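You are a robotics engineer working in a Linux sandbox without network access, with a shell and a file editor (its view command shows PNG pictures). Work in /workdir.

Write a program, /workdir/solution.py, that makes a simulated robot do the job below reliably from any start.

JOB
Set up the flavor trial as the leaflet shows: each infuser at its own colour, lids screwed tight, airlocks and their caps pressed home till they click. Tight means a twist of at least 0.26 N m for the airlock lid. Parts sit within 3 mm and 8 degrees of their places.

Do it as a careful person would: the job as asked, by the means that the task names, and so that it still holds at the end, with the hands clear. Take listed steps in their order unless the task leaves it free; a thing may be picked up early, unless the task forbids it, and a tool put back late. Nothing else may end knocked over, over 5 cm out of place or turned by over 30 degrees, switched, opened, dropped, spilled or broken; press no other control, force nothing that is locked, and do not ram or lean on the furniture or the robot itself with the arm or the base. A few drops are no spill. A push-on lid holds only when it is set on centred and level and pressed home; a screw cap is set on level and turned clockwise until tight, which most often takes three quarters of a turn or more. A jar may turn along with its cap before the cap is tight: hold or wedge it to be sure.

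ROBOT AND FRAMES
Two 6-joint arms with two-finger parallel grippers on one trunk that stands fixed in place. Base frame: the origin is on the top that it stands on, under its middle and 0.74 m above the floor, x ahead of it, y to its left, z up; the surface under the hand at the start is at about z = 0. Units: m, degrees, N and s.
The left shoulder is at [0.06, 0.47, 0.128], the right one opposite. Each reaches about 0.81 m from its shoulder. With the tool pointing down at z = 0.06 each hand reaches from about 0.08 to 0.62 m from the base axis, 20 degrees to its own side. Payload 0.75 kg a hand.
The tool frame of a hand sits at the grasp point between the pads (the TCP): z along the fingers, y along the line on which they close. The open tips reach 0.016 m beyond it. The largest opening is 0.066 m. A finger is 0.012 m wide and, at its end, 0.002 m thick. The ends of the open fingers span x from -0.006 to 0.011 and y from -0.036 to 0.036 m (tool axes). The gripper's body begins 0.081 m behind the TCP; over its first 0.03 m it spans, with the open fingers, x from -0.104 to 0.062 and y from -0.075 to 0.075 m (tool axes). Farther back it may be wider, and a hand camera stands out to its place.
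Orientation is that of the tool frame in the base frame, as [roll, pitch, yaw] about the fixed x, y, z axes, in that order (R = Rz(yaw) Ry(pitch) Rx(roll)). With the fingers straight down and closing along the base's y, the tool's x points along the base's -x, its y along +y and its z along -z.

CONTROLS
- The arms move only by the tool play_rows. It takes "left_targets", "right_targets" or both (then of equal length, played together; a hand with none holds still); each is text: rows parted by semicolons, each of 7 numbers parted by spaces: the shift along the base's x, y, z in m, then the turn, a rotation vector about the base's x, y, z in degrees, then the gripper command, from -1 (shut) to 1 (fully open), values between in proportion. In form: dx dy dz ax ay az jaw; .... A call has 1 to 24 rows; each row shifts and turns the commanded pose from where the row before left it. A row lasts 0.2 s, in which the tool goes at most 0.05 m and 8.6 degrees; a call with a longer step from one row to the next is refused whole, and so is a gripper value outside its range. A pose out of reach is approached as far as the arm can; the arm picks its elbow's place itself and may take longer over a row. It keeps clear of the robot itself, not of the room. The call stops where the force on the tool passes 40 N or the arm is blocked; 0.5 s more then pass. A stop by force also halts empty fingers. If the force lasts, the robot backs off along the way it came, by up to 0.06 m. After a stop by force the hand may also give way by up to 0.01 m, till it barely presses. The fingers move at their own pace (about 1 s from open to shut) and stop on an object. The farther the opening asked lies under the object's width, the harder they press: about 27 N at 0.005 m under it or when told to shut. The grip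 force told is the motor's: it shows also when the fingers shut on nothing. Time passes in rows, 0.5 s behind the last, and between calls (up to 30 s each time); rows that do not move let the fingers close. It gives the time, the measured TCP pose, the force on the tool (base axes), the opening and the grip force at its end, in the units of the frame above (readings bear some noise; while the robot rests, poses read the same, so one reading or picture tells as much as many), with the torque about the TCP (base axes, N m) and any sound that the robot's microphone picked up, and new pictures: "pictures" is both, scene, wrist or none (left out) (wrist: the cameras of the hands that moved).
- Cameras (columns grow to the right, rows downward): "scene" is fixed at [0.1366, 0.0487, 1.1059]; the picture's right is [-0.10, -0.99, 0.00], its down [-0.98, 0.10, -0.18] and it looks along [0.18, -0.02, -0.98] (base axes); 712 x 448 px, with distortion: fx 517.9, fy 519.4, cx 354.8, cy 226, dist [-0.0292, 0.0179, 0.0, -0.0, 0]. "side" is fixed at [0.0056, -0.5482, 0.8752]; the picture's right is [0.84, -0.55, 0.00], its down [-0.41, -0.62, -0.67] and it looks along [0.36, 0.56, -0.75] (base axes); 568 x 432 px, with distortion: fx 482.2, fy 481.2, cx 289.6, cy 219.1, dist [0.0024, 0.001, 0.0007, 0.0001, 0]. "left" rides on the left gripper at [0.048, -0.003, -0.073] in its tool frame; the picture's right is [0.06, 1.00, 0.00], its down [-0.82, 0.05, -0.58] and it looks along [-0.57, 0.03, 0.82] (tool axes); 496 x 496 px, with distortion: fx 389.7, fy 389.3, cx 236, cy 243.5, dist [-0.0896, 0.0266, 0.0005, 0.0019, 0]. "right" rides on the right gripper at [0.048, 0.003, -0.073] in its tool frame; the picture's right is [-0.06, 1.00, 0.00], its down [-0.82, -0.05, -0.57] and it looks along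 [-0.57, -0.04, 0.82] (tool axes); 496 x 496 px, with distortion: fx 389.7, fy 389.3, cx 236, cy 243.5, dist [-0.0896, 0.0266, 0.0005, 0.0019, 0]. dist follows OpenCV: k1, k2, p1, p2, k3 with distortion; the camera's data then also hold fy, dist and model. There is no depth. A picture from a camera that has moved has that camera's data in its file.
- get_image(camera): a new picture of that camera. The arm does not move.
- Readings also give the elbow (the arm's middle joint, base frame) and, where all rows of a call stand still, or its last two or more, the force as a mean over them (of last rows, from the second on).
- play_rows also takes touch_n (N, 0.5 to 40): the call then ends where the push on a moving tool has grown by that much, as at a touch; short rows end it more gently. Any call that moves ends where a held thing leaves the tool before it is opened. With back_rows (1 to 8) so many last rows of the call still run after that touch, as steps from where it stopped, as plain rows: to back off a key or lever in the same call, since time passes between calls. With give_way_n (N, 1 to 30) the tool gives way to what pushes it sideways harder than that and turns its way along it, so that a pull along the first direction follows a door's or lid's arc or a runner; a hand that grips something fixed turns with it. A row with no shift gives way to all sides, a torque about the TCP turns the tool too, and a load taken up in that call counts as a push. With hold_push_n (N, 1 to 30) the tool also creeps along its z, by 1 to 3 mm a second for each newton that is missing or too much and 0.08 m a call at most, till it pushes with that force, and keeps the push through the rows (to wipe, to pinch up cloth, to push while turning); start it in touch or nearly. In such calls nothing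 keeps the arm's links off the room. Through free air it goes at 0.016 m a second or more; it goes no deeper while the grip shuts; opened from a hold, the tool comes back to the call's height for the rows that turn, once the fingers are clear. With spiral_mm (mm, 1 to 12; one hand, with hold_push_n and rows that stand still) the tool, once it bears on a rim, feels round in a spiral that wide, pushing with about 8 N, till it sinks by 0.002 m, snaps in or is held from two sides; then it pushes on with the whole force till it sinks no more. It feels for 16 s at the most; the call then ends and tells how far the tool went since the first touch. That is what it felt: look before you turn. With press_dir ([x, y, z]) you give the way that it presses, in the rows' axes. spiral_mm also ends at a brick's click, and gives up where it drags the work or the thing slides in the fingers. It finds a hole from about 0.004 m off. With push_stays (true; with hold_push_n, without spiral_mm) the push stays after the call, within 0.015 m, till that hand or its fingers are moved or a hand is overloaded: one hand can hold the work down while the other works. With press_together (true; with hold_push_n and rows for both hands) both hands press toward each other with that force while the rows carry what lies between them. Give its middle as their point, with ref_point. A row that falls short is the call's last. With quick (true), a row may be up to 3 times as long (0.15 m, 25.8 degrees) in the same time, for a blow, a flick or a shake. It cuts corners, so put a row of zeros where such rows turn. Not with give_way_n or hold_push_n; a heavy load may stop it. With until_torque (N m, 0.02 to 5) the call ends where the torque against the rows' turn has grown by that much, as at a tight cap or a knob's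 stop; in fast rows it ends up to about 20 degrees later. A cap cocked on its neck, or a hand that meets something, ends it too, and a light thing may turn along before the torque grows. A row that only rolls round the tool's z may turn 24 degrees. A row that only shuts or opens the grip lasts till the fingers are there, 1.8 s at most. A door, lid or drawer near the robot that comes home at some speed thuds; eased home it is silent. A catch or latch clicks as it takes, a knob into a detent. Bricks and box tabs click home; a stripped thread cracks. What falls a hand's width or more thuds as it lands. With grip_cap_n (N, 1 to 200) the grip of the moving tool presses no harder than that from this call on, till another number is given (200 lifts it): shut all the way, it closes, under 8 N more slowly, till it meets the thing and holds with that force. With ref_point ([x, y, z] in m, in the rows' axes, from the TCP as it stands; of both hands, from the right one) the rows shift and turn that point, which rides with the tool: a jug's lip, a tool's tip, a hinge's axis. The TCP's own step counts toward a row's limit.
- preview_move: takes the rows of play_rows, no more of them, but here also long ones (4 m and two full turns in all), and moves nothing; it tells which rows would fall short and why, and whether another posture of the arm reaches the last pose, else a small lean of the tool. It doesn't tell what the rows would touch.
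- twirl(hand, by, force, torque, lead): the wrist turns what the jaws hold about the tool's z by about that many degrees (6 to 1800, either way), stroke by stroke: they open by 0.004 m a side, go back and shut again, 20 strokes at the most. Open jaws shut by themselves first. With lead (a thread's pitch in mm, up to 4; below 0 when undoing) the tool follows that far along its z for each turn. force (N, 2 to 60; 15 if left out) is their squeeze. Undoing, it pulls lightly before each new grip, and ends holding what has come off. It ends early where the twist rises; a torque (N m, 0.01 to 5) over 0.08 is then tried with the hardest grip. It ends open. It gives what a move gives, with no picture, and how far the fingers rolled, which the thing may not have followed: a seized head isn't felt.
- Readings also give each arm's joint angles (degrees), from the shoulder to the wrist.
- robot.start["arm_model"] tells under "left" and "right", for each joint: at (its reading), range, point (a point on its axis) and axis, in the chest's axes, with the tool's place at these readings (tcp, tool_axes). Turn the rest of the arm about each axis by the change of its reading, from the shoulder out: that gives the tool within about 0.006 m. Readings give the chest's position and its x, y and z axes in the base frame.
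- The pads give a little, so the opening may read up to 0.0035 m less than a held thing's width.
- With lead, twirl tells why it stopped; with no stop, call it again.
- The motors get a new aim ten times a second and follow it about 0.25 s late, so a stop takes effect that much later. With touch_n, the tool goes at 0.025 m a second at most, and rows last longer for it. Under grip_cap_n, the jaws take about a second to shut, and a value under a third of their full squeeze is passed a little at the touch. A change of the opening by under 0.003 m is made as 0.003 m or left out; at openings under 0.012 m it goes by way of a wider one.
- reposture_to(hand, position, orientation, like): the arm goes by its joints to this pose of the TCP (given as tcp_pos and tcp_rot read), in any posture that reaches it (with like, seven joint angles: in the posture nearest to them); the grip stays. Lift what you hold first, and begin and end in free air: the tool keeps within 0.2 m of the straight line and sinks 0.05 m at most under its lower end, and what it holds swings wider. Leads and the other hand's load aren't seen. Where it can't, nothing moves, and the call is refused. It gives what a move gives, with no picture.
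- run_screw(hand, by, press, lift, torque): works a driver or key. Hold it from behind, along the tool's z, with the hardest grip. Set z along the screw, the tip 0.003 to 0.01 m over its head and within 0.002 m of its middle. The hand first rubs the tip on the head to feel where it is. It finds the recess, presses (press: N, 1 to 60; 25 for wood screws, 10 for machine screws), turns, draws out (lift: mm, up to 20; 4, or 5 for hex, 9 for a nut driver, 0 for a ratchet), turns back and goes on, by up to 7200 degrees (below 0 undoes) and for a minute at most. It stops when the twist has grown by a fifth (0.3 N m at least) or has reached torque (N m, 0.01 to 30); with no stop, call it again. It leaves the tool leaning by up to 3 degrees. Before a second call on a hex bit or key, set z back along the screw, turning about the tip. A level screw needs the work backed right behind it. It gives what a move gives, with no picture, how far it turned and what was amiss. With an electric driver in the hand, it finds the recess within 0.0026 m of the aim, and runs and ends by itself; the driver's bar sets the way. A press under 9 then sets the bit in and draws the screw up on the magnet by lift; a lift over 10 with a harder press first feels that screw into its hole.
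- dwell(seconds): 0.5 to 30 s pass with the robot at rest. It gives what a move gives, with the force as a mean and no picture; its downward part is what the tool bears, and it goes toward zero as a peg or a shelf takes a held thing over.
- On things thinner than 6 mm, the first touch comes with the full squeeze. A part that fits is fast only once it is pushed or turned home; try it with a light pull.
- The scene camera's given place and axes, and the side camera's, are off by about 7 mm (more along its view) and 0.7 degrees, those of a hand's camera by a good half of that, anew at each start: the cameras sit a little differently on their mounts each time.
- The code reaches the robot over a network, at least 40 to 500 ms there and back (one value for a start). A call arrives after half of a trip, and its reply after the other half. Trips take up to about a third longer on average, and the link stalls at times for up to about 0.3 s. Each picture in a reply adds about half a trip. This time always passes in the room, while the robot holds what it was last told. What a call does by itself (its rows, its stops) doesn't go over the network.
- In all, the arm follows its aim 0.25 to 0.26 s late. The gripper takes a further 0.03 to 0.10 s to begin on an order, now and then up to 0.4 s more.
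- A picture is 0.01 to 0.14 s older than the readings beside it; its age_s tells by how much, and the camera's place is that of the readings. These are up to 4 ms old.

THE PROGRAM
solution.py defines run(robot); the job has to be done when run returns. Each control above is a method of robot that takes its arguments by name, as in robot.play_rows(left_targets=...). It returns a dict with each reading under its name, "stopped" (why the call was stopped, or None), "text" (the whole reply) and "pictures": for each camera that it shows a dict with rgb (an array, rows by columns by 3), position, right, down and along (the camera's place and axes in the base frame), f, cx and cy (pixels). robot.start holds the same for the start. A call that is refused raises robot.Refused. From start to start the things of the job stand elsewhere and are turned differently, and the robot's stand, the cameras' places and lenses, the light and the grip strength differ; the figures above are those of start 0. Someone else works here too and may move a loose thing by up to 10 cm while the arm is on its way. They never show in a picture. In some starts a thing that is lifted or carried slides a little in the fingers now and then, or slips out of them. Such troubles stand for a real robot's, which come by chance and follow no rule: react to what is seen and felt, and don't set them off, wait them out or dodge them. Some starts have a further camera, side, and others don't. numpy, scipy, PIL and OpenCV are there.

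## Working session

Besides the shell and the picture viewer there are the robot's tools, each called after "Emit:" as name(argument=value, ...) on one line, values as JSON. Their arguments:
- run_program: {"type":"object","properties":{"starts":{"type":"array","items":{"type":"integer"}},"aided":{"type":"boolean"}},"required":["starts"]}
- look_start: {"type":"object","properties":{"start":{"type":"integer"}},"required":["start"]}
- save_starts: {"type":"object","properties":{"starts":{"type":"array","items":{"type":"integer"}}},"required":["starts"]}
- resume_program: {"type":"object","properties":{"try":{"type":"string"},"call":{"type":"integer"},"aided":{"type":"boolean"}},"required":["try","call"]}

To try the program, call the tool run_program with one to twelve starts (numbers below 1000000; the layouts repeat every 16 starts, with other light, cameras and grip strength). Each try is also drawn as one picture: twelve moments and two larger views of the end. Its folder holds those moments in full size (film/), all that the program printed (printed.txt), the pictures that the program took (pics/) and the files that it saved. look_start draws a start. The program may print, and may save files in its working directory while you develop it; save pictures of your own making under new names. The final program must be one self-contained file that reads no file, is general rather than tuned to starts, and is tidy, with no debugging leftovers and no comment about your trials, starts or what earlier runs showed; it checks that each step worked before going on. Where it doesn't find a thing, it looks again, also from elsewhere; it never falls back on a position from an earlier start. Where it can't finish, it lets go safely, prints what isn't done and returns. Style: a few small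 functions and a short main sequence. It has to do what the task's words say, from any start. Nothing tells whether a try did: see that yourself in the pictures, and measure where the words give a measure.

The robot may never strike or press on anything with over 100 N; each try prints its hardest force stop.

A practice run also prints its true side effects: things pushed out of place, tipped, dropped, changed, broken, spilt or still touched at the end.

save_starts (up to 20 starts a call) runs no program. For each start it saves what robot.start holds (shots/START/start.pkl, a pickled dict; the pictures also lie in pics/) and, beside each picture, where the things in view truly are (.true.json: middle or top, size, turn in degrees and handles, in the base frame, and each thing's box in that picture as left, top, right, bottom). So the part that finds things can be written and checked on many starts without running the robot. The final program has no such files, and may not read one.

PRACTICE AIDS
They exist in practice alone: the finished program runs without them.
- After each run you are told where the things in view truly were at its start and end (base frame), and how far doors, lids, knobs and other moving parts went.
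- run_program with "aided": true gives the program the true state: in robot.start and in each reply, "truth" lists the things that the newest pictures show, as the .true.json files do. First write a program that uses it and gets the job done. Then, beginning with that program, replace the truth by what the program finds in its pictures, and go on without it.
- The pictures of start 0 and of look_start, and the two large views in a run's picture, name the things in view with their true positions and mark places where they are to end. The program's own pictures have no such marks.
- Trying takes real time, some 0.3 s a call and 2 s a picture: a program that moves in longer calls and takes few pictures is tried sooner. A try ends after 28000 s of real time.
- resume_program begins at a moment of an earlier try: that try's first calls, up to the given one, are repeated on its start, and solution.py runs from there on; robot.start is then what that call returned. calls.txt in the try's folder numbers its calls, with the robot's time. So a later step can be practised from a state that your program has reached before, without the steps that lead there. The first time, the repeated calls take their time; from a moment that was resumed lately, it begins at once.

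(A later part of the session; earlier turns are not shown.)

```bash
cd /workdir && cat src/30_survey.py src/33_bench.py src/35_calib.py
```

```text
# ---------------------------------------------------------------- finding things on the table

CELL = 0.002
TABLE = np.stack(np.meshgrid(np.arange(-0.04, 0.72, CELL), np.arange(-0.56, 0.56, CELL), [0.0], indexing="ij"), -1)[:, :, 0]
ROBOT_FEET = norm(abs(TABLE[..., :2]) - (0.06, 0.47)) < 0.12
HUES = {"red": (0.3, -0.18, -0.04), "red in glare": (0.08, -0.17, 0.01), "purple": (0.05, -0.6, -0.2), "yellow": (0, 0.35, -0.04),
        "green": (-0.5, 0.12, -0.15), "blue": (-0.35, -0.35, 0), "white": (-0.17, -0.24, 0.05), "brown": (0, -0.1, -0.1)}


def colour_of(rgb):
    """Red over green, green over blue and brightness, as logarithms: differences of these ignore exposure and cast."""
    r, g, b = np.moveaxis(np.log(np.float32(rgb) + 8), -1, 0)
    return np.stack([r - g, g - b, 0.35 * (r + g + b) / 3], -1)


def from_above(view, z):
    """The picture laid flat on the level z: its difference from the bare table, and where it shows that level."""
    uv = view.project(TABLE, shift(z=z))
    colour, seen = colour_of(sample(view.rgb, uv)), sample(view.open, uv) > 0
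    middle = seen & (norm(TABLE - [0.3, 0, 0]) < 0.4)
    wood = np.median(colour[middle], 0) if middle.any() else 0
    for tolerance in (0.14, 0.07, 0.05):
        bare = np.float32(seen & (norm((colour - wood) * [1, 1, 0.6]) < tolerance))[..., None] + np.full(3, 1e-4, np.float32)
        wood = cv2.blur(bare * np.where(bare > 0.5, colour, wood), (61, 61)) / cv2.blur(bare, (61, 61))
    return (colour - wood) * seen[..., None], seen


def clutter_in(tint, unseen=0):
    """Where things larger than any part stand, or may stand: the leaflet, the robot's own feet, other people's gear."""
    foreign = cv2.morphologyEx(np.uint8(norm(tint) > 0.14), cv2.MORPH_CLOSE, np.ones((3, 3)))
    cv2.drawContours(foreign, cv2.findContours(foreign, cv2.RETR_EXTERNAL, cv2.CHAIN_APPROX_SIMPLE)[0], -1, 1, -1)
    return cv2.morphologyEx(foreign | unseen, cv2.MORPH_OPEN, np.ones((33, 33)))


def signs_of(look, tint):
    """How much (0 to 1) each spot has the named look."""
    if look == "dark line":
        return (cv2.morphologyEx(tint[..., 2], cv2.MORPH_BLACKHAT, np.ones((5, 5))) / 0.1 - 0.3).clip(0, 1)
    if look == "glass":
        return (norm(tint) / 0.05 - 0.5).clip(0, 1)
    if look == "edges":
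        return (norm(cv2.morphologyEx(tint, cv2.MORPH_GRADIENT, np.ones((2, 2)))) / 0.06 - 0.4).clip(0, 1)
    hues = np.array([hue for name, hue in HUES.items() if name.startswith(look)])
    return (((unit(tint) @ unit(hues).T - 0.75) / 0.15).clip(0, 1) * ((norm(tint)[..., None] / norm(hues) - 0.3) / 0.25).clip(0, 1)).max(-1)


def band(inner, outer):
    return lambda x, y: (np.hypot(x, y) >= inner) & (np.hypot(x, y) < outer)


def oblong(half_length, half_width):
    return lambda x, y: (abs(x) < half_length) & (abs(y) < half_width)


# For each kind: the level at which it shows best, its shape there, and the turns in degrees that it may have.
FOOTPRINTS = {
    HOLDER: (0.034, lambda x, y: cKDTree(HOLDER.edges()[:, :2]).query(np.stack([x, y], -1))[0] < 0.0035, range(0, 360, 4)),
    RACK: (0.02, oblong(*RACK.half), range(0, 180, 3)),
    LID: (0.015, band(0.011, 0.028), [0]),
    CAP: (0.009, band(0, 0.021), [0]),
    INFUSER: (0.04, band(0.012, 0.024), [0]),
    BODY: (0.018, lambda x, y: (abs(x) < 0.039) & (abs(y) < np.where(x > -0.016, 0.018, 0.005)), range(0, 360, 10)),
    BELL: (0.022, band(0, 0.0115), [0]),
    JAR: (0.095, band(0.021, 0.0255), [0])}


def spot(view, thing, fallen=False, before=None, misses=()):
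    """Where on the table a picture looks most like the thing, and how much.

    What an earlier picture (before) showed too is left out, and places that were searched in vain count less.
    """
    kind = thing.kind
    level, inside, turns = (kind.radius, oblong(kind.height / 2, kind.radius), range(0, 180, 6)) if fallen else FOOTPRINTS[kind]
    tint, seen = from_above(view, level)
    blind = cv2.dilate(clutter_in(tint), np.ones((5, 5))) | ~seen | ROBOT_FEET
    if before:
        tint -= from_above(before, level)[0] * seen[..., None]
    signs = np.float32(signs_of("glass" if fallen and kind.glass else thing.look, tint) * (1 - blind))
    n = int(np.hypot(max(kind.half[0], kind.height / 2), 0.04) / CELL) + 6
    grid = CELL * np.stack(np.meshgrid(np.arange(-n, n + 1), np.arange(-n, n + 1), [0], indexing="ij"), -1)[:, :, 0]
    doubt, best = sum(0.5 * (norm(TABLE[..., :2] - miss[:2, 3]) < 0.025) for miss in misses), (-np.inf, None)
    for turn in DEG * np.array(turns):
        shape = inside(*np.moveaxis(apply(spin(-turn), grid), -1, 0)[:2]).astype(np.float32)
        rim = cv2.dilate(shape, np.ones((9, 9))) - cv2.dilate(shape, np.ones((3, 3)))
        score = (cv2.filter2D(signs, -1, shape / shape.sum(), borderType=cv2.BORDER_CONSTANT)
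                 - cv2.filter2D(np.maximum(signs, blind / np.float32(2)), -1, rim / rim.sum()) - doubt)
        if score.max() > best[0]:
            best = score.max(), shift(*TABLE.reshape(-1, 3)[score.argmax()]) @ spin(turn)
    return best[0], resting(kind, best[1], 90) if fallen or kind is BODY else best[1]


def read_tags(view, holder):
    """The colours of the tags, pocket by pocket."""
    def colour(x, y):
        line = stroke((x - 0.02, y, HOLDER.height), (x + 0.02, y, HOLDER.height))[:, :3]
        return np.median(colour_of(sample(view.rgb, view.project(line, holder)[None])[0]), 0)[:2]

    wood = np.median([colour(x, 0.0365) for x, _ in SLOTS[:WELL]], 0)
    tints = [unit(colour(x, -0.0347) - wood) for x, _ in SLOTS[:WELL]]
    return max(permutations(FLAVOURS), key=lambda hues: sum(t @ unit(np.array(HUES[h][:2])) for t, h in zip(tints, hues)))


# ---------------------------------------------------------------- the bench

class Bench:
    """What is known of the table: the things of the job, and all else that the arms must keep clear of."""

    def __init__(self, robot):
        self.robot, self.arms = robot, [Arm(robot, "left"), Arm(robot, "right")]
        self.holder, self.rack, self.thermometer = Thing(HOLDER, "edges"), Thing(RACK, "brown"), Thing(THERMOMETER, "white")
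        looks = {LID: ["white"] * 3, INFUSER: FLAVOURS, CAP: ["red"] * 3, BODY: ["white"] * 3, BELL: ["blue"] * 3, JAR: ["dark line"] * 3}
        self.parts = [Thing(kind, look) for kind in looks for look in looks[kind]] + [self.thermometer]
        self.camera_error, self.clutter, self.bare, self.tags, self.misses = np.eye(4), None, None, None, []

    def things(self):
        held = [arm.held for arm in self.arms]
        return [thing for thing in [self.holder, self.rack, *self.parts] if thing.pose is not None and thing not in held]

    def stack(self, slot):
        return [part for part in self.parts if part.slot == slot and slot is not None]

    def place(self, kind, slot):
        return shift(*apply(self.holder.pose, [*SLOTS[slot], kind.seat]))

    def foresee(self, kind):
        """The bench as it will be when the parts of a kind are due."""
        later, earlier = copy(self), ORDER[:ORDER.index(kind)]
        later.parts = [part for part in self.parts if part.kind not in earlier]
        later.parts += [Thing(each, "", self.place(each, slot), slot) for each in earlier for slot in range(WELL)]
        return later

    def overview(self):
        """The picture of the fixed camera, with the arms out of the way."""
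        for arm in self.arms:
            self.park(arm)
        view = View(self.robot.get_image(camera="scene")["pictures"]["scene"])
        view.pose = self.camera_error @ view.pose
        return view

    def survey(self):
        """Finds the holder, the rack and the loose parts with the fixed camera."""
        view = self.overview()
        seen = from_above(view, 0)[1]
        for block in (self.holder, self.rack):
            if block.pose is None:
                block.pose = fit(view, block.kind.edges, spot(view, block)[1], spread(4, 4, 0.1, 0.01, 0.01, 2)).pose
            self.tags = self.tags or read_tags(view, block.pose)
            view = view.without([block], 3)
        for part in self.parts:
            if part.kind in FOOTPRINTS:
                part.likeness, part.pose = spot(view, part)
                view = view.without([part], 2)
        self.bare = view.without(self.things())
        clutter = clutter_in(from_above(view, 0)[0], ~seen)
        inward, outward = (cv2.distanceTransform(np.uint8(area), cv2.DIST_L2, 5) for area in (clutter & seen, 1 - clutter))
        self.clutter = CELL * (inward - outward)

    def lookouts(self):
        """Pictures to search in, each with an earlier one to compare it with, if there is one."""
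        view = self.overview()
        yield from ((view, self.bare), (view, None))
        for x, y in product((0.25, 0.45), (0, 0.27, -0.27)):
            yield self.glance(np.array([x, y, 0])), None

    def search(self, part):
        """Finds a part that has gone missing, whichever way up it is."""
        for view, before in self.lookouts():
            view, misses = view.without(self.things(), 3), [pose for kind, pose in self.misses if kind is part.kind]
            spots = [spot(view, part, fallen, before, misses) for fallen in {part.kind not in FOOTPRINTS, True}]
            for likeness, pose in sorted(spots, key=lambda found: -found[0]):
                if likeness > 0.25 and self.inspect(part, pose):
                    return
        self.misses.clear()
        raise Mishap(f"the {part.kind.name} is not found")

    def check_holder(self):
        """Finds the holder anew if it has been moved."""
        holder, seated, view = self.holder, [part for part in self.parts if part.slot is not None], self.overview()
        fits = [refit(view.without(seated), HOLDER, holder.pose, reach) for reach in (3, 12)] + [refit(view, HOLDER, spot(view, holder)[1], 4)]
        found = max(fits, key=lambda f: f.match)
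        if found.match > HOLDER.least and (apart(found.pose, holder.pose) > 0.003 or angle_between(found.pose, holder.pose) > DEG):
            moved = on_table(found.pose) @ inv(holder.pose)
            for thing in (holder, *seated):
                thing.pose = moved @ thing.pose

    def solids(self, ignore=()):
        """The obstacles as upright boxes with round corners: from the base frame to theirs, then half sizes and corner radius."""
        solids = [(thing.middle(), *thing.kind.half, thing.kind.height / 2, thing.kind.radius) for thing in self.things() if thing not in ignore]
        solids += [(shift(-0.01), 0, 0, 1.0, 0.035), (shift(), 0.04, 0.04, 0.03, 0.005)]
        if self.thermometer.pose is None and not any(arm.held is self.thermometer for arm in self.arms):
            solids.append((self.rack.pose, *RACK.half, 0.135, 0))
        return inv([s[0] for s in solids]), np.array([s[1:] for s in solids])

    def room(self, balls, solids, floor=0.0):
        """The least distance from any of the balls to an obstacle or to the level of the floor."""
        (points, radii), (frames, sizes) = balls, solids
        beyond = abs(apply(frames, points)) - sizes[:, None, :3]
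        side = box_distance(beyond[..., 0], beyond[..., 1]) - sizes[:, None, 3]
        inward = cv2.remap(self.clutter, np.float32((points[None, :, 1::-1] - TABLE[0, 0, 1::-1]) / CELL), None, cv2.INTER_LINEAR,
                           borderMode=cv2.BORDER_REPLICATE)[0]
        z = points[:, 2]
        clutter = np.max([-inward, (z - 0.05 - 2 * inward) / np.sqrt(5), z - 0.3], 0)
        return (np.min([box_distance(side, beyond[..., 2]).min(0), clutter, z - floor], 0) - radii).min()

    def park(self, arm):
        if not arm.parked:
            outward = -arm.sign * np.pi / 4
            up = arm.raised(arm.pose, 0.3)
            rest = shift(*arm.shoulder[:2]) @ spin(outward) @ shift(0.26, 0, 0.33) @ leaning(0)
            arm.play(arm.line(up) + arm.swing(arm.joints(rest), arm.joints(up)))
            arm.anchor()
            arm.parked = True

    def travel(self, arm, goal):
        """Brings the tool to a pose: up, across at the lowest level that keeps clear, and down."""
        self.park(self.arms[arm is self.arms[0]])
        load = None if arm.held is None else apply(inv(arm.grasp), arm.held.kind.outline())
        solids, above, ways = self.solids(), shift(z=0.015) @ goal, []
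        for level in np.arange(0.04, 0.35, 0.025):
            up, over = arm.raised(arm.pose, level), arm.raised(above, level)
            across = arm.swing(arm.joints(over), arm.joints(up))
            room = min(self.room(arm.balls(arm.forward(q), arm.opening, load), solids) for q in [arm.joints(up), *across])
            ways.append((room - 0.02 * level, arm.line(up) + across + arm.line(arm.raised(above, 0), start=over)))
            if room > 0.025:
                break
        arm.go(max(ways, key=lambda way: way[0])[1])
        arm.aim = arm.q
        arm.go(arm.line(goal))

    def glance(self, point, distance=0.33, along=UP):
        """A wide view of a point on the table, from the hand and the side that have it easiest, and best along a given line."""
        solids, options = self.solids(), []
        for arm, turn, farther in product(self.arms, DEG * np.array([0, -45, 45, -90, 90, 180]), (0, 0.07)):
            heading, far = bearing(point - arm.shoulder) + turn, distance + farther
            wanted = shift(*point[:2], 0.82 * far) @ spin(heading) @ shift(0.048 - 0.57 * far) @ leaning(0)
            pose = arm.raised(wanted, 0)
            cost = work_cost(self, arm, [pose], WIDEST, solids) + abs(turn) + 3 * abs(pose[:3, 1] @ along)
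            options.append((cost + 50 * (apart(pose, wanted) + farther), arm, pose))
        _, arm, pose = min(options, key=lambda option: option[0])
        arm.opening = WIDEST
        self.travel(arm, pose)
        return arm.view()

    def find_thermometer(self):
        """It stands in one end of the rack, unless it has fallen."""
        view = self.glance(self.rack.pose[:3, 3])
        self.refine(view, [self.rack])
        found = max((fit(view, THERMOMETER.edges, shift(*apply(self.rack.pose, [x, 0, 0.003])), spread(3, 3, 1.5, 1, 1, 0.1))
                     for x in (-0.0895, 0.0895)), key=lambda f: f.match)
        self.thermometer.pose = found.pose if found.match > THERMOMETER.least else None

    def refine(self, view, things):
        """Betters the poses of things that happen to be in plain sight."""
        for thing in things:
            if view.lay(thing.kind.edges((inv(thing.pose) @ view.pose)[:3, 3]), thing.pose)[2].mean() > 0.4:
                found = refit(view, thing.kind, thing.pose, 4, draws=1500)
                if found.match > thing.kind.least + 0.15 and found.seen > 0.4:
                    thing.pose = found.pose

    def inspect(self, part, pose):
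        """Finds out from above which way a part lies. Tells whether it is there at all."""
        kind, part.pose = part.kind, pose
        at = shift(*part.middle()[:2, 3]) @ spin(bearing(pose[:3, 2]))
        view = self.glance(at[:3, 3], 0.12 + 1.2 * max(kind.height, 2 * kind.radius), pose[:3, 2] * (kind.height < 2 * kind.radius))
        clear = view.without([other for other in self.parts if other is not part and other.pose is not None], 1)
        guesses = [resting(kind, at @ spin(turn * DEG), tilt) for tilt in kind.tilts for turn in range(0, 360, 30 if tilt % 180 else 360)]
        best = max((refit(clear, kind, guess, 10) for guess in guesses), key=lambda f: (f.match - kind.least) * f.points)
        return self.accept(view, part, refit(view, kind, best.pose, 2), kind.least)

    def examine(self, view, part, reach, either_way=False):
        """Measures a loose part from close by. Tells whether it is there."""
        shape = CLOSE_UP.get(part.kind, part.kind)
        found = refit(view, shape, part.pose, reach)
        if either_way and (other := refit(view, shape, shape.turned_over(found.pose), reach)).match > found.match + 0.04:
            found = other
        return self.accept(view, part, found, shape.least)

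    def accept(self, view, part, found, least):
        """Takes a fit as the part's pose if it is good enough, and measures the neighbours too."""
        if found.match < least or found.seen < 0.4:
            self.misses.append((part.kind, part.middle()))
            part.slot = part.pose = None
            return False
        part.pose = found.pose
        loose = [thing for thing in self.things() if thing not in (part, self.holder) and thing.slot is None]
        self.refine(view.without([part]), [thing for thing in loose if apart(thing.middle(), part.middle()) < 0.09 + thing.kind.half[0]])
        return True


def box_distance(a, b):
    return np.hypot(np.maximum(a, 0), np.maximum(b, 0)) + np.minimum(np.maximum(a, b), 0)


def refit(view, kind, pose, reach, draws=4000):
    """Fits a thing that rests on something, within about reach mm of a pose."""
    if kind in (HOLDER, RACK):
        sigma = spread(reach, reach, 1.5, 0.1, 0.1, reach / 4)
    else:
        sigma = spread(reach, reach, 2, 0.3, 0.3, 0.01) if abs(pose[2, 2]) > 0.9 else spread(2, reach, reach, reach, 3, 0.01)
    return fit(view, kind.edges, pose, sigma, UP * kind.height / 2, draws)


# ---------------------------------------------------------------- calibration

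# From the holder: ahead, toward the arm's own side, up; then heading and tilt in degrees.
CALIBRATION_VIEWS = [(-0.08, 0.3, 0.22, 50, 0), (-0.03, 0.17, 0.2, 85, 0), (-0.12, 0.1, 0.2, 0, 0), (-0.08, 0.05, 0.17, 50, 15),
                     (-0.02, 0.08, 0.2, 120, -5), (-0.13, 0, 0.17, 10, 10), (-0.2, 0.25, 0.2, 70, 0)]
OFFSET_SPREAD, MOUNT_SPREAD = DEG * np.array([1.2, 0.7, 0.6, 3.0, 1.3, 2.2]), spread(4.5, 4.5, 4.5, 0.35, 0.35, 0.35)


@dataclass
class Sighting:
    """Where the camera of an arm was seen to be: against the holder at joint readings q, or (q None) against the fingers."""
    arm: Arm
    q: np.ndarray
    camera: np.ndarray
    weight: np.ndarray


def sighting(arm, q, view, found, doubt):
    camera = inv(found.pose) @ view.pose
    steps = np.array([twist_of(found.pivot @ camera @ motion(e) @ inv(found.pivot @ camera)) for e in 1e-5 * np.eye(6)]).T / 1e-5
    covariance = inv(steps.T @ found.information @ steps + np.eye(6)) + np.diag(doubt**2)
    return Sighting(arm, q, camera, np.linalg.cholesky(inv(covariance)).T)


def solve_calibration(arms, mounts, holder, sightings):
    """Sets the offsets and mounts of the arms that explain the sightings best, and gives the holder's pose."""
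    def unpack(x):
        for arm, mount, (offset, seat) in zip(arms, mounts, x[3:].reshape(2, 2, 6)):
            arm.offset, arm.mount = offset * OFFSET_SPREAD, mount @ motion(seat * MOUNT_SPREAD)
        return holder @ shift(0.015 * x[0], 0.015 * x[1]) @ spin(2 * DEG * x[2])

    def misfit(x):
        to_holder, rows = inv(unpack(x)), [x]
        for s in sightings:
            camera = s.arm.mount if s.q is None else to_holder @ s.arm.forward(s.q + s.arm.offset) @ s.arm.mount
            error = s.weight @ twist_of(inv(s.camera) @ camera)
            rows.append(error / (1 + error @ error / 25)**0.3)
        return np.concatenate(rows)

    return unpack(least_squares(misfit, np.zeros(27), max_nfev=20).x)


def calibrate(bench):
    """Shows each hand's camera its own fingers and the holder from many sides, to learn where the hand truly is."""
    arms, mounts, guess, sightings = bench.arms, [arm.mount for arm in bench.arms], bench.holder.pose, []

    def learn(arm, q, view, found, doubt):
        if found.match > 0.35 and found.seen > 0.3:
            sightings.append(sighting(arm, q, view, found, doubt))
            bench.holder.pose = solve_calibration(arms, mounts, guess, sightings)
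            for each in arms:
                each.read(each.reply)
                each.aim = each.q

    for arm in arms:
        for k, (x, y, z, heading, tilt) in enumerate(CALIBRATION_VIEWS):
            bench.travel(arm, shift(guess[0, 3] + x, guess[1, 3] - arm.sign * y, z) @ leaning(arm.sign * heading * DEG, tilt * DEG))
            view = arm.view()
            if k == 0:
                bare = View(view.picture, arm.mount)
                learn(arm, None, bare, fit(bare, finger_edges, np.eye(4), MOUNT_SPREAD, arm.mount[:3, 3]), spread(0.3, 0.3, 0.5, 0.2, 0.2, 0.2))
                view = arm.view(view.picture)
            sigma = spread(7, 7, 5, 2.5, 2.5, 2.5) if sum(s.arm is arm for s in sightings) < 3 else spread(5, 5, 4, 1.2, 1.2, 1.2)
            found = fit(view, HOLDER.edges, bench.holder.pose, sigma, (inv(bench.holder.pose) @ arm.pose @ shift(z=-0.15))[:3, 3])
            learn(arm, arm.q - arm.offset, view, found, spread(0.7, 0.7, 0.7, 0.12, 0.12, 0.12))
        if sum(s.arm is arm for s in sightings) < 4:
            raise Mishap(f"the {arm.name} hand's camera does not find the holder")
    bench.camera_error = shift(*(bench.holder.pose - guess)[:2, 3])
```

```bash
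cd /workdir && cat src/45_plan.py src/90_main.py; cat dev/log.py dev/drop.py
```

```text
# ---------------------------------------------------------------- choosing how to take and put

STANDOFF = 0.055
TURNS = DEG * np.arange(0, 360, 10)
# How far the hand may lean from a part's axis (degrees), and what that costs.
STANDING_TILTS = {0: 0, -12: 0.2, 12: 0.4, -24: 1, 24: 1.5, -36: 3, 36: 3.5, 46: 6}
LYING_TILTS = {-42: 0, -55: 1, -70: 3, 55: 4, 70: 6, -90: 6, 90: 7, -110: 8, 110: 8, -130: 9, 130: 9}
DETOUR = 6.0
PEEKS = MM * np.array(list(product(range(-130, 60, 10), range(0, 80, 10), (18, 30, 42))))


@dataclass
class Move:
    cost: float
    part: Thing
    slot: int
    arm: Arm = None
    take: np.ndarray = None    # the tool's pose at the part
    opening: float = WIDEST
    direct: bool = False       # whether it goes straight to its slot, without a stop on the table


def grasp_of(kind, tilt, hold):
    """The tool's pose in the frame of a part that it holds."""
    return shift(z=hold) @ leaning(0, tilt * DEG) @ shift(-PAD, 0, -kind.depth)


def opening_for(kind, gap=0.008):
    return min(2 * (kind.radius + gap), WIDEST)


def peek_pose(kind, grasp):
    """A near pose of the tool, in the frame of the part when home, from which its camera sees past the held part to its place."""
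    def pixels(points):
        p = apply(inv(grasp @ CAMERA), points)
        return 50 + 83 * p[..., :2] / p[..., 2:]

    sight = np.ones((100, 100), np.uint8)
    for shape in (kind.outline(), *apply(grasp, finger_outlines(2 * kind.radius))):
        cv2.fillConvexPoly(sight, cv2.convexHull(pixels(shape).astype(np.int32)), 0)
    seen = sample(sight, pixels(ring(GOES_ON.get(kind, JAR).radius, 0)[::2, :3] - PEEKS[:, None])).mean(1)
    return shift(*PEEKS[np.argmin(norm(PEEKS) - 0.2 * seen)]) @ shift(z=kind.entry - kind.seat) @ grasp


def work_cost(bench, arm, poses, opening, solids, bound=np.inf, load=None):
    """What it costs to be at each of these poses, at the last one with a load: strain of the arm and want of room."""
    cost = max(arm.strain(pose) for pose in poses)
    if cost >= bound:
        return np.inf
    balls = [arm.balls(pose, opening) for pose in poses[:-1]] + [arm.balls(poses[-1], opening, load)]
    lowest = min(points[:, 2].min() for points, _ in balls)
    return cost + excess(-min(bench.room(each, solids, -0.009) for each in balls), -0.012, 0.004) + excess(-lowest, 0, 0.002)


def best_turn(bench, arm, poses_at, opening, solids, turns=TURNS, load=None):
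    """The cheapest turn about a part's axis, and its cost. Staying as the hand is now has a small advantage."""
    best = np.inf, None
    for turn in turns:
        poses = poses_at(turn)
        change = min(angle_between(poses[0], arm.pose) / (8 * DEG), 1) * 0.8 + 0.2 * abs(arm.inverse(poses[0])[5]) / np.pi
        cost = change + work_cost(bench, arm, poses, opening, solids, best[0] - change, load)
        best = (cost, turn) if cost < best[0] else best
    return best


def plan(bench, part, slot, direct=False):
    """The best way to take a part that is meant for a slot, or (slot None) for a better place on the table."""
    kind, moves = part.kind, [Move(np.inf, part, slot)]
    around_part, around_place = bench.solids([part, *bench.stack(part.slot)]), bench.solids([part, *bench.stack(slot)])
    standing, upside_down = part.pose[2, 2] > 0.9, part.pose[2, 2] < -0.9
    for (tilt, awkward), arm in product((STANDING_TILTS if standing else LYING_TILTS).items(), bench.arms):
        grasp = grasp_of(kind, tilt, kind.height / 2 if upside_down else kind.hold)
        if awkward > min(move.cost for move in moves):
            continue
        takes = []
        for opening, cramped in {opening_for(kind, 0.0045): 1.5, opening_for(kind): 0}.items():
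            cost, turn = best_turn(bench, arm, lambda t: [part.pose @ spin(t) @ grasp @ shift(z=-z) for z in (0, STANDOFF / 2, STANDOFF)], opening, around_part)
            takes.append((cost + cramped + awkward, opening, turn))
        cost, opening, turn = min(takes)
        if cost < np.inf:
            take = part.pose @ spin(turn) @ grasp
            if slot is not None and not upside_down:
                moves.append(Move(cost + plan_put(bench, arm, kind, grasp, slot, around_place)[0], part, slot, arm, take, opening, True))
            if not direct and not (standing and kind is THERMOMETER):
                moves.append(Move(cost - 0.7 * awkward + DETOUR + 1, part, slot, arm, take, opening))
    return min(moves, key=lambda move: move.cost)


def plan_put(bench, arm, kind, grasp, slot, solids):
    tool = shift(z=kind.release - kind.seat) @ grasp
    poses = np.array([tool, tool @ shift(z=-STANDOFF), peek_pose(kind, grasp)])
    place, load = bench.place(kind, slot), apply(inv(grasp), kind.outline())
    return best_turn(bench, arm, lambda t: place @ spin(t) @ poses, opening_for(kind), solids, load=load)


def plan_stop(bench, arm):
    """Where and how to put the held part down so that it is easy to take on to the holder: the part's pose."""
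    part, kind, solids = arm.held, arm.held.kind, bench.solids()
    spots = np.array([(x, y, 0.02) for x in np.arange(0.1, 0.52, 0.02) for y in np.arange(-0.24, 0.25, 0.02)])
    rooms = np.array([min(bench.room((p[None], np.zeros(1)), solids, -1), 0.075) - 0.1 * abs(p[1]) for p in spots])
    options = []
    for _ in range(4):
        at = spots[rooms.argmax()]
        rooms[norm(spots - at) < 0.06] = -1
        for tilt, heading in [(0, 0)] * (0 in kind.tilts) + [(90, heading) for heading in TURNS[::3]]:
            rest = resting(kind, shift(*at[:2]) @ spin(heading), tilt)
            cost, turn = best_turn(bench, arm, lambda t: [rest @ spin(t) @ arm.grasp @ shift(z=-z) for z in (0, STANDOFF)],
                                   opening_for(kind), solids, TURNS[::18] if tilt else TURNS)
            if cost < min([40, *(option[0] for option in options)]):
                onward = plan(bench.foresee(kind), Thing(kind, part.look, rest), WELL if kind is THERMOMETER else 1, direct=True)
                options.append((cost + min(onward.cost, 40) + 5 * (tilt > min(kind.tilts)), rest @ spin(turn)))
    if not options:
        raise Mishap(f"there is no room to put the {kind.name} down")
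    return min(options, key=lambda option: option[0])[1]


def next_move(bench, kind):
    """Pairs the loose parts of a kind with their slots, and gives the easiest of these moves."""
    loose = sorted((part for part in bench.parts if part.kind is kind and part.slot is None), key=lambda part: part.middle()[1, 3])
    free = [slot for slot in ([WELL] if kind is THERMOMETER else range(WELL)) if all(part.kind is not kind for part in bench.stack(slot))]
    slots = [bench.tags.index(part.look) for part in loose] if kind is INFUSER else sorted(free, key=lambda slot: bench.place(kind, slot)[1, 3])
    return min((plan(bench, part, slot) for part, slot in zip(loose, slots)), key=lambda move: move.cost - (move.slot == 1))


# ---------------------------------------------------------------- the job

def prepare(bench):
    """Learns where the things and the hands are."""
    bench.survey()
    calibrate(bench)
    bench.rack.pose = None
    bench.survey()


def locate(bench, part):
    """Has a closer look at a part where the fixed camera leaves a doubt."""
    if part.kind is THERMOMETER:
        bench.find_thermometer()
    elif part.pose is not None and (part.kind is BODY or part.likeness < 0.55):
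        bench.inspect(part, part.pose)
    if part.pose is None:
        bench.search(part)


def clear_away(bench, part):
    """Moves a part aside if it would be hard to get at once the stacks have grown beside it."""
    if part.pose is None:
        bench.search(part)
    later = plan(bench.foresee(part.kind), part, 1).cost
    if later > 12 and later > (move := plan(bench, part, None)).cost + 1:
        carry(bench, move)


def advance(bench, kind):
    """Does the next thing that is left to do for the parts of a kind."""
    parts = [part for part in bench.parts if part.kind is kind and not part.done]
    for part in parts:
        if part.slot is not None:
            return carry(bench, plan(bench, part, part.slot)) if askew(part.pose) else FASTENINGS[kind](bench, part)
        if part.pose is None:
            locate(bench, part)
    if parts:
        carry(bench, next_move(bench, kind))


def free_hands(bench):
    """Puts down what the hands hold after a mishap, and draws them back."""
    for arm in bench.arms:
        part = arm.held
        if part and part.slot is None and holding(arm):
            put_in(bench, arm, WELL) if part.kind is THERMOMETER else set_down(bench, arm)
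        elif part:
            if part.slot is None:
                part.pose = None
            let_go(arm)
        elif not arm.parked:
            arm.relax()
            arm.play(arm.line(arm.pose @ shift(z=-0.03)))


def persist(step, bench, *details):
    """Does a step, again and again till it works. Gives up when too much has gone wrong."""
    for attempt in range(8):
        try:
            if attempt:
                free_hands(bench)
                bench.check_holder()
            return step(bench, *details)
        except (Mishap, bench.robot.Refused) as mishap:
            print("Trying again:", mishap)
    raise Mishap("too much went wrong")


def run(robot):
    bench = Bench(robot)
    try:
        persist(prepare, bench)
        for part in bench.parts[::-1]:
            persist(locate, bench, part)
        for part in bench.parts:
            if part.kind in (LID, BODY, BELL, CAP):
                persist(clear_away, bench, part)
        for kind in ORDER:
            while not all(part.done for part in bench.parts if part.kind is kind):
                persist(advance, bench, kind)
        print("The flavor trial is set up.")
    except Mishap:
        with suppress(Mishap, robot.Refused):
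            free_hands(bench)
        print("Not done:", ", ".join(part.kind.name for part in bench.parts if not part.done))
    for arm in bench.arms:
        bench.park(arm)


# ======================= dev layer (never in the final program)
import pickle as _pk, os as _os, time as _time, traceback as _tb, json as _json, sys as _sys
np.set_printoptions(suppress=True, precision=1, linewidth=220)
class _D: n = 0; truth = []; fits = []; ov = {}; robot = None; t = 0; bench = None; log = None
_CFG = _json.load(open('/workdir/dev/cfg.json'))
def say(*a):
    if _D.log is None: _D.log = open('dev.txt', 'w')
    print('[%d]' % _D.n, *a, file=_D.log, flush=True)
class Recorder:
    def __init__(s, robot): s._r = robot; s.start = robot.start; s.Refused = robot.Refused
    def __getattr__(s, name):
        f = getattr(s._r, name)
        def g(**kw):
            o = f(**kw); _D.n += 1; _D.t = o.get('t', _D.t)
            if o.get('truth'): _D.truth = o['truth']
            for p in (o.get('pictures') or {}).values(): p['n'] = _D.n
            h = [l for l in o['text'].splitlines() if l.startswith('heard')]
            if h: say('   HEARD', h)
            u = [l for l in o['text'].splitlines() if not re.match(r'(t|.*joints allow.*|left_.*|right_.*|chest.*|heard.*|stopped.*|truth.*):', l)]
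            if u and name == 'play_rows' and not o.get('stopped') and u != getattr(_D, 'u', None): say('   TEXT', str(u)[:250]); _D.u = u
            if o.get('stopped'): say('   STOPPED', o['stopped'][:150])
            if _D.bench is not None and name != 'get_image':
                nm = 'left' if 'left_targets' in kw or kw.get('hand') == 'left' else 'right'; P = np.array(o[nm + '_tcp_pos']); fr = _sys._getframe(1); ch = []
                while fr and len(ch) < 4: ch.append(fr.f_code.co_name); fr = fr.f_back; ch = [c for c in ch if c not in ('play', '_play2', 'go', '_go2', 'g')]
                T = sorted((t for t in _D.truth if norm(np.array(t['centre'][:2]) - P[:2]) < .05), key=lambda t: -t['centre'][2])[:3]
                if not hasattr(_D, 'cl'): _D.cl = open('calls.log', 'w')
                print(_D.n, nm[0], '<'.join(ch[:2]), (P * 1000).round(1), 'F', np.array(o[nm + '_ft_force']), 'w %.1f' % (o[nm + '_grip_width'] * 1000), *['%s%s/%s/%.0f' % (t['name'].split()[-1][:3], [round(v * 1000) for v in t['centre']], t['tilt'], t['yaw']) for t in T], file=_D.cl, flush=True)
            return o
        return g
def _true(name, at):
    T = [t for t in _D.truth if name.split()[-1] in t['name'] and ('holder' in name) == ('holder' in t['name'])]
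    return min(T, key=lambda t: norm(np.array(t['centre']) - at), default=None)
_fit = fit
def fit(view, edges_for, pose, sigma, pivot=np.zeros(3), draws=4000):
    f = _fit(view, edges_for, pose, sigma, pivot, draws); kind = getattr(edges_for, '__self__', None); n = view.picture.get('n', 0); who = _sys._getframe(1).f_code.co_name
    if who in ('refit', 'see_in_stack', '<genexpr>'): who = _sys._getframe(2).f_code.co_name
    if n not in _D.ov: _D.ov = {n: view.rgb[..., ::-1].copy()}; _os.makedirs('ov', exist_ok=True); _pk.dump(dict(view.picture, rgb=cv2.imencode('.png', view.rgb)[1]), open('ov/%04d.pic' % n, 'wb'))
    uv, _, seen = view.lay(edges_for((inv(f.pose) @ view.pose)[:3, 3]), f.pose); im = _D.ov[n]
    for p, s in zip(uv, seen):
        if abs(p).max() < 5000: cv2.circle(im, (int(round(p[0])), int(round(p[1]))), 1, ((0, 255, 0) if f.match > getattr(kind, 'least', .3) else (0, 0, 255)) if s else (128, 128, 128), -1)
    cv2.imwrite('ov/%04d.jpg' % n, im[::-1, ::-1] if im.shape[0] == im.shape[1] else im)
    txt = ''; t = None
    if kind is not None:
        c = apply(f.pose, [0, 0, kind.height / 2]); t = _true(kind.name, c)
        txt = 'moved %s' % ((c - apply(pose, [0, 0, kind.height / 2])) * 1000) + (' tilt %.1f' % (np.arccos(min(f.pose[2, 2], 1)) / DEG))
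        if t and norm(c - t['centre']) < .05: txt += ' | err %s tilt %s' % ((c - t['centre']) * 1000, t['tilt'])
    _D.fits.append(dict(n=n, who=who, kind=getattr(kind, 'name', None), cam=view.pose, open=cv2.imencode('.png', view.open)[1], prior=pose, sigma=sigma, pivot=pivot, pose=f.pose, match=f.match, truth=t))
    if who != '<genexpr>' or f.match > .45 or kind is THERMOMETER: say('  fit', who, getattr(kind, 'name', 'fingers').split()[-1], '%.2f/%.2f' % (f.match, f.seen), txt)
    return f
def _wrap(name, before=None, after=None):
    f = globals()[name]
    def g(*a, **k):
        if before: say(name, before(*a, **k))
        r = f(*a, **k)
        if after: say(name, '->', after(r, *a, **k))
        return r
    globals()[name] = g
    for k in FASTENINGS:
        if FASTENINGS[k] is f: FASTENINGS[k] = g
def _mv(m):
    if m.arm is None: return 'none'
    g = untwisted(inv(m.part.pose) @ m.take)
    return '%s %s slot %s tilt %.0f head %.0f open %.0f cost %.1f turn %s at %s' % (m.part.kind.name, m.arm.name, m.slot, np.arctan2(g[0, 2], -g[2, 2]) / DEG, bearing(-m.take[:3, 0]) / DEG, m.opening * 1000, m.cost, m.direct, m.part.middle()[:3, 3] * 1000)
def _T(at):
    L = _true('lid', at); J = _true('jar', at - [0, 0, .05]); H = _true('holder', at)
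    if not (L and J and H): return ''
    return '| lid %s/%s rel %.0f jar %.0f holder %s %.0f' % ([round(v * 1000) for v in L['centre']], L['tilt'], (L['yaw'] - J['yaw']) % 360, J['yaw'], [round(v * 1000) for v in H['centre'][:2]], H['yaw'])
def _st(a): r = a.reply; return 'F %s Mz %.2f w %.1f g %.0f' % (np.array(r[a.name + '_ft_force']), r[a.name + '_moment'][2], a.width * 1000, r[a.name + '_gripper_force'])
_wrap('pick_up', lambda b, m: _mv(m), lambda r, b, m: _mv(r) + ' ' + _st(r.arm) + ' grasp off %s' % ((inv(r.arm.grasp) @ shift(z=r.part.kind.hold))[:3, 3] * 1000))
_wrap('reach_in', None, lambda r, a, p: '%s %s' % ((inv(p) @ a.pose)[:3, 3] * 1000, _st(a)))
_wrap('lower', None, lambda r, a, s, k: '%s %s' % (r, ' '.join(_D.trace[-12:])))
_wrap('twist', None, lambda r, a, c, an, l=np.zeros(3): '%.2f lean %.1f q6 %.0f off %s z %.1f %s %s' % (r, norm(l) / DEG, a.sign * a.q[5] / DEG, (a.pose - c)[:2, 3] * 1000, a.pose[2, 3] * 1000, _st(a), _T(c[:3, 3])))
for _n in ('screw_down', 'press_home'): _wrap(_n, lambda b, p: '%s slot %s' % (p.kind.name, p.slot))
_wrap('spot', None, lambda r, v, t, *a: '%s %.2f %s%s' % (t.kind.name, r[0], r[1][:2, 3] * 1000, ' fallen' if a and a[0] else ''))
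_wrap('set_down', lambda b, a: a.held.kind.name)
_play = Arm.play; _D.trace = []
def _play2(s, path, **kw):
    r = _play(s, path, **kw); who = _sys._getframe(1).f_code.co_name; up = 2 + (_sys._getframe(2).f_code.co_name == '_go2'); who2 = _sys._getframe(up).f_code.co_name if who == 'go' else who
    e = (s.pose - s.forward(path[-1]))[:3, 3] * 1000
    if r == 'fell short': say('   FELL SHORT', who2, e)
    if who2 == 'line_up': _D.trace = []
    if who2 == 'settle' and _sys._getframe(up + 2).f_code.co_name == 'lower': _D.trace.append('s(%.1f,%.1f,%.1f)' % tuple(e))
    if who2 == 'lower':
        _D.trace.append('%.0f(%.1f,%.1f,%.1f|%.0f)' % (_sys._getframe(up).f_locals['height'] * 1000, *e, s.reply[s.name + '_ft_force'][2]))
    if who2 == 'press_home': L = _sys._getframe(up if who == 'go' else 1).f_locals; say('   press', L.get('force'), (s.pose - L['pose'] @ L['grasp'])[:3, 3] * 1000, _st(s))
    return r
Arm.play = _play2
def _dump(bench):
    rs = bench.robot; bench.robot = None
    for a in bench.arms: a.robot = None
    keep = [a.reply for a in bench.arms]
    for a in bench.arms: a.reply = {k: v for k, v in a.reply.items() if k != 'pictures'}
    st = dict(arms=[dict(vars(a)) for a in bench.arms], bench={k: v for k, v in vars(bench).items() if k not in ('arms', 'parts', 'holder', 'rack', 'thermometer', 'misses')},
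              things=[{k: v for k, v in vars(t).items() if k != 'kind'} for t in [bench.holder, bench.rack, *bench.parts]])
    st['bench']['clutter'] = bench.clutter.astype(np.float16)
    st['bench']['bare'] = (dict(bench.bare.picture, rgb=cv2.imencode('.png', bench.bare.rgb)[1]), bench.bare.pose, cv2.imencode('.png', bench.bare.open)[1])
    _os.makedirs('st', exist_ok=True); _pk.dump(st, open('st/%d.pkl' % _D.n, 'wb'))
    bench.robot = rs
    for a, r in zip(bench.arms, keep): a.robot = rs; a.reply = r
def _step(f):
    def g(bench, *a):
        if f.__name__ == 'advance':
            _dump(bench); say('=== advance', a[0].name, 't %.0f' % _D.t)
            if a[0].name == _CFG.get('stop_at'): raise KeyboardInterrupt
        elif f.__name__ in ('locate', 'clear_away') and getattr(_D, 'resumed', 0) and _sys._getframe(1).f_code.co_name == 'persist': return
        elif f.__name__ == 'free_hands': say('=== recover')
        try: f(bench, *a)
        except (Mishap, bench.robot.Refused) as m:
            if _sys._getframe(1).f_code.co_name == 'persist':
                say('!!! MISHAP', m); _D.mishaps = getattr(_D, 'mishaps', 0) + 1
                if _D.mishaps >= _CFG.get('mishaps', 3): raise KeyboardInterrupt
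            raise
    return g
_prepare = prepare
def prepare(bench):
    _D.bench = bench
    if bench.robot.start.get('t', 0) < 1 : return _prepare(bench)
    _D.resumed = 1
    run_dir, _D.n = _CFG['resume']; st = _pk.load(open('/workdir/runs/%s/st/%d.pkl' % (run_dir, _D.n), 'rb'))
    for a, d in zip(bench.arms, st['arms']): vars(a).update(d, robot=bench.robot)
    vars(bench).update(st['bench'], robot=bench.robot); bench.clutter = bench.clutter.astype(np.float32)
    p, c, o = bench.bare; bench.bare = View(dict(p, rgb=cv2.imdecode(p['rgb'], 1)), c); bench.bare.open = cv2.imdecode(o, 0)
    for t, d in zip([bench.holder, bench.rack, *bench.parts], st['things']): vars(t).update(d)
advance, locate, clear_away, free_hands, prepare = map(_step, (advance, locate, clear_away, free_hands, prepare))
_init = Arm.__init__
def _init2(s, robot, name):
    if robot.start.get('t', 0) >= 1 or 'arm_model' not in robot.start:
        class R: start = _pk.load(open('/workdir/shots/0/start.pkl', 'rb'))
        _init(s, R, name); s.robot = robot
    else: _init(s, robot, name)
Arm.__init__ = _init2
_run = run
def run(robot):
    t0 = _time.time()
    try: _run(Recorder(robot))
    except KeyboardInterrupt: pass
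    except Exception: say(_tb.format_exc()); print(_tb.format_exc()[-900:])
    finally:
        _pk.dump(_D.fits, open('fits.pkl', 'wb')); say('END t %.0f real %.0f cpu %.0f mem %.0f' % (_D.t, _time.time() - t0, _time.process_time(), __import__('resource').getrusage(0).ru_maxrss / 1e3))
# ---- rehearsal of the recovery: the hand is opened on its way
_go = Arm.go; _D.plan = None; _D.count = {}
def _go2(s, path):
    f = _sys._getframe(1)
    if s.held and f.f_code.co_name == 'travel' and f.f_back.f_code.co_name == 'put_in' and len(path) > 4:
        if _D.plan is None:
            _D.rng = np.random.default_rng(int(s.robot.start['pictures']['scene']['rgb'].sum()))
            ks = _D.rng.choice(7, _CFG.get('drops', 3), replace=False, p=np.array([3, 3, 3, 3, 3, 3, 2]) / 20)
            _D.plan = {(ORDER[k], _D.rng.integers(3) * (k < 6)) for k in ks}; say('DROP PLAN', [(k.name, int(n)) for k, n in _D.plan])
        k = s.held.kind; n = _D.count[k] = _D.count.get(k, -1) + 1
        if (k, n) in _D.plan:
            _go(s, path[:max(2, int(len(path) * _D.rng.uniform(.1, .7)))]); s.grip(WIDEST); s.play([s.aim] * 5)
            say('DROPPED', k.name, s.pose[:3, 3] * 1000); raise Slip('dropped on purpose')
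    return _go(s, path)
Arm.go = _go2
```

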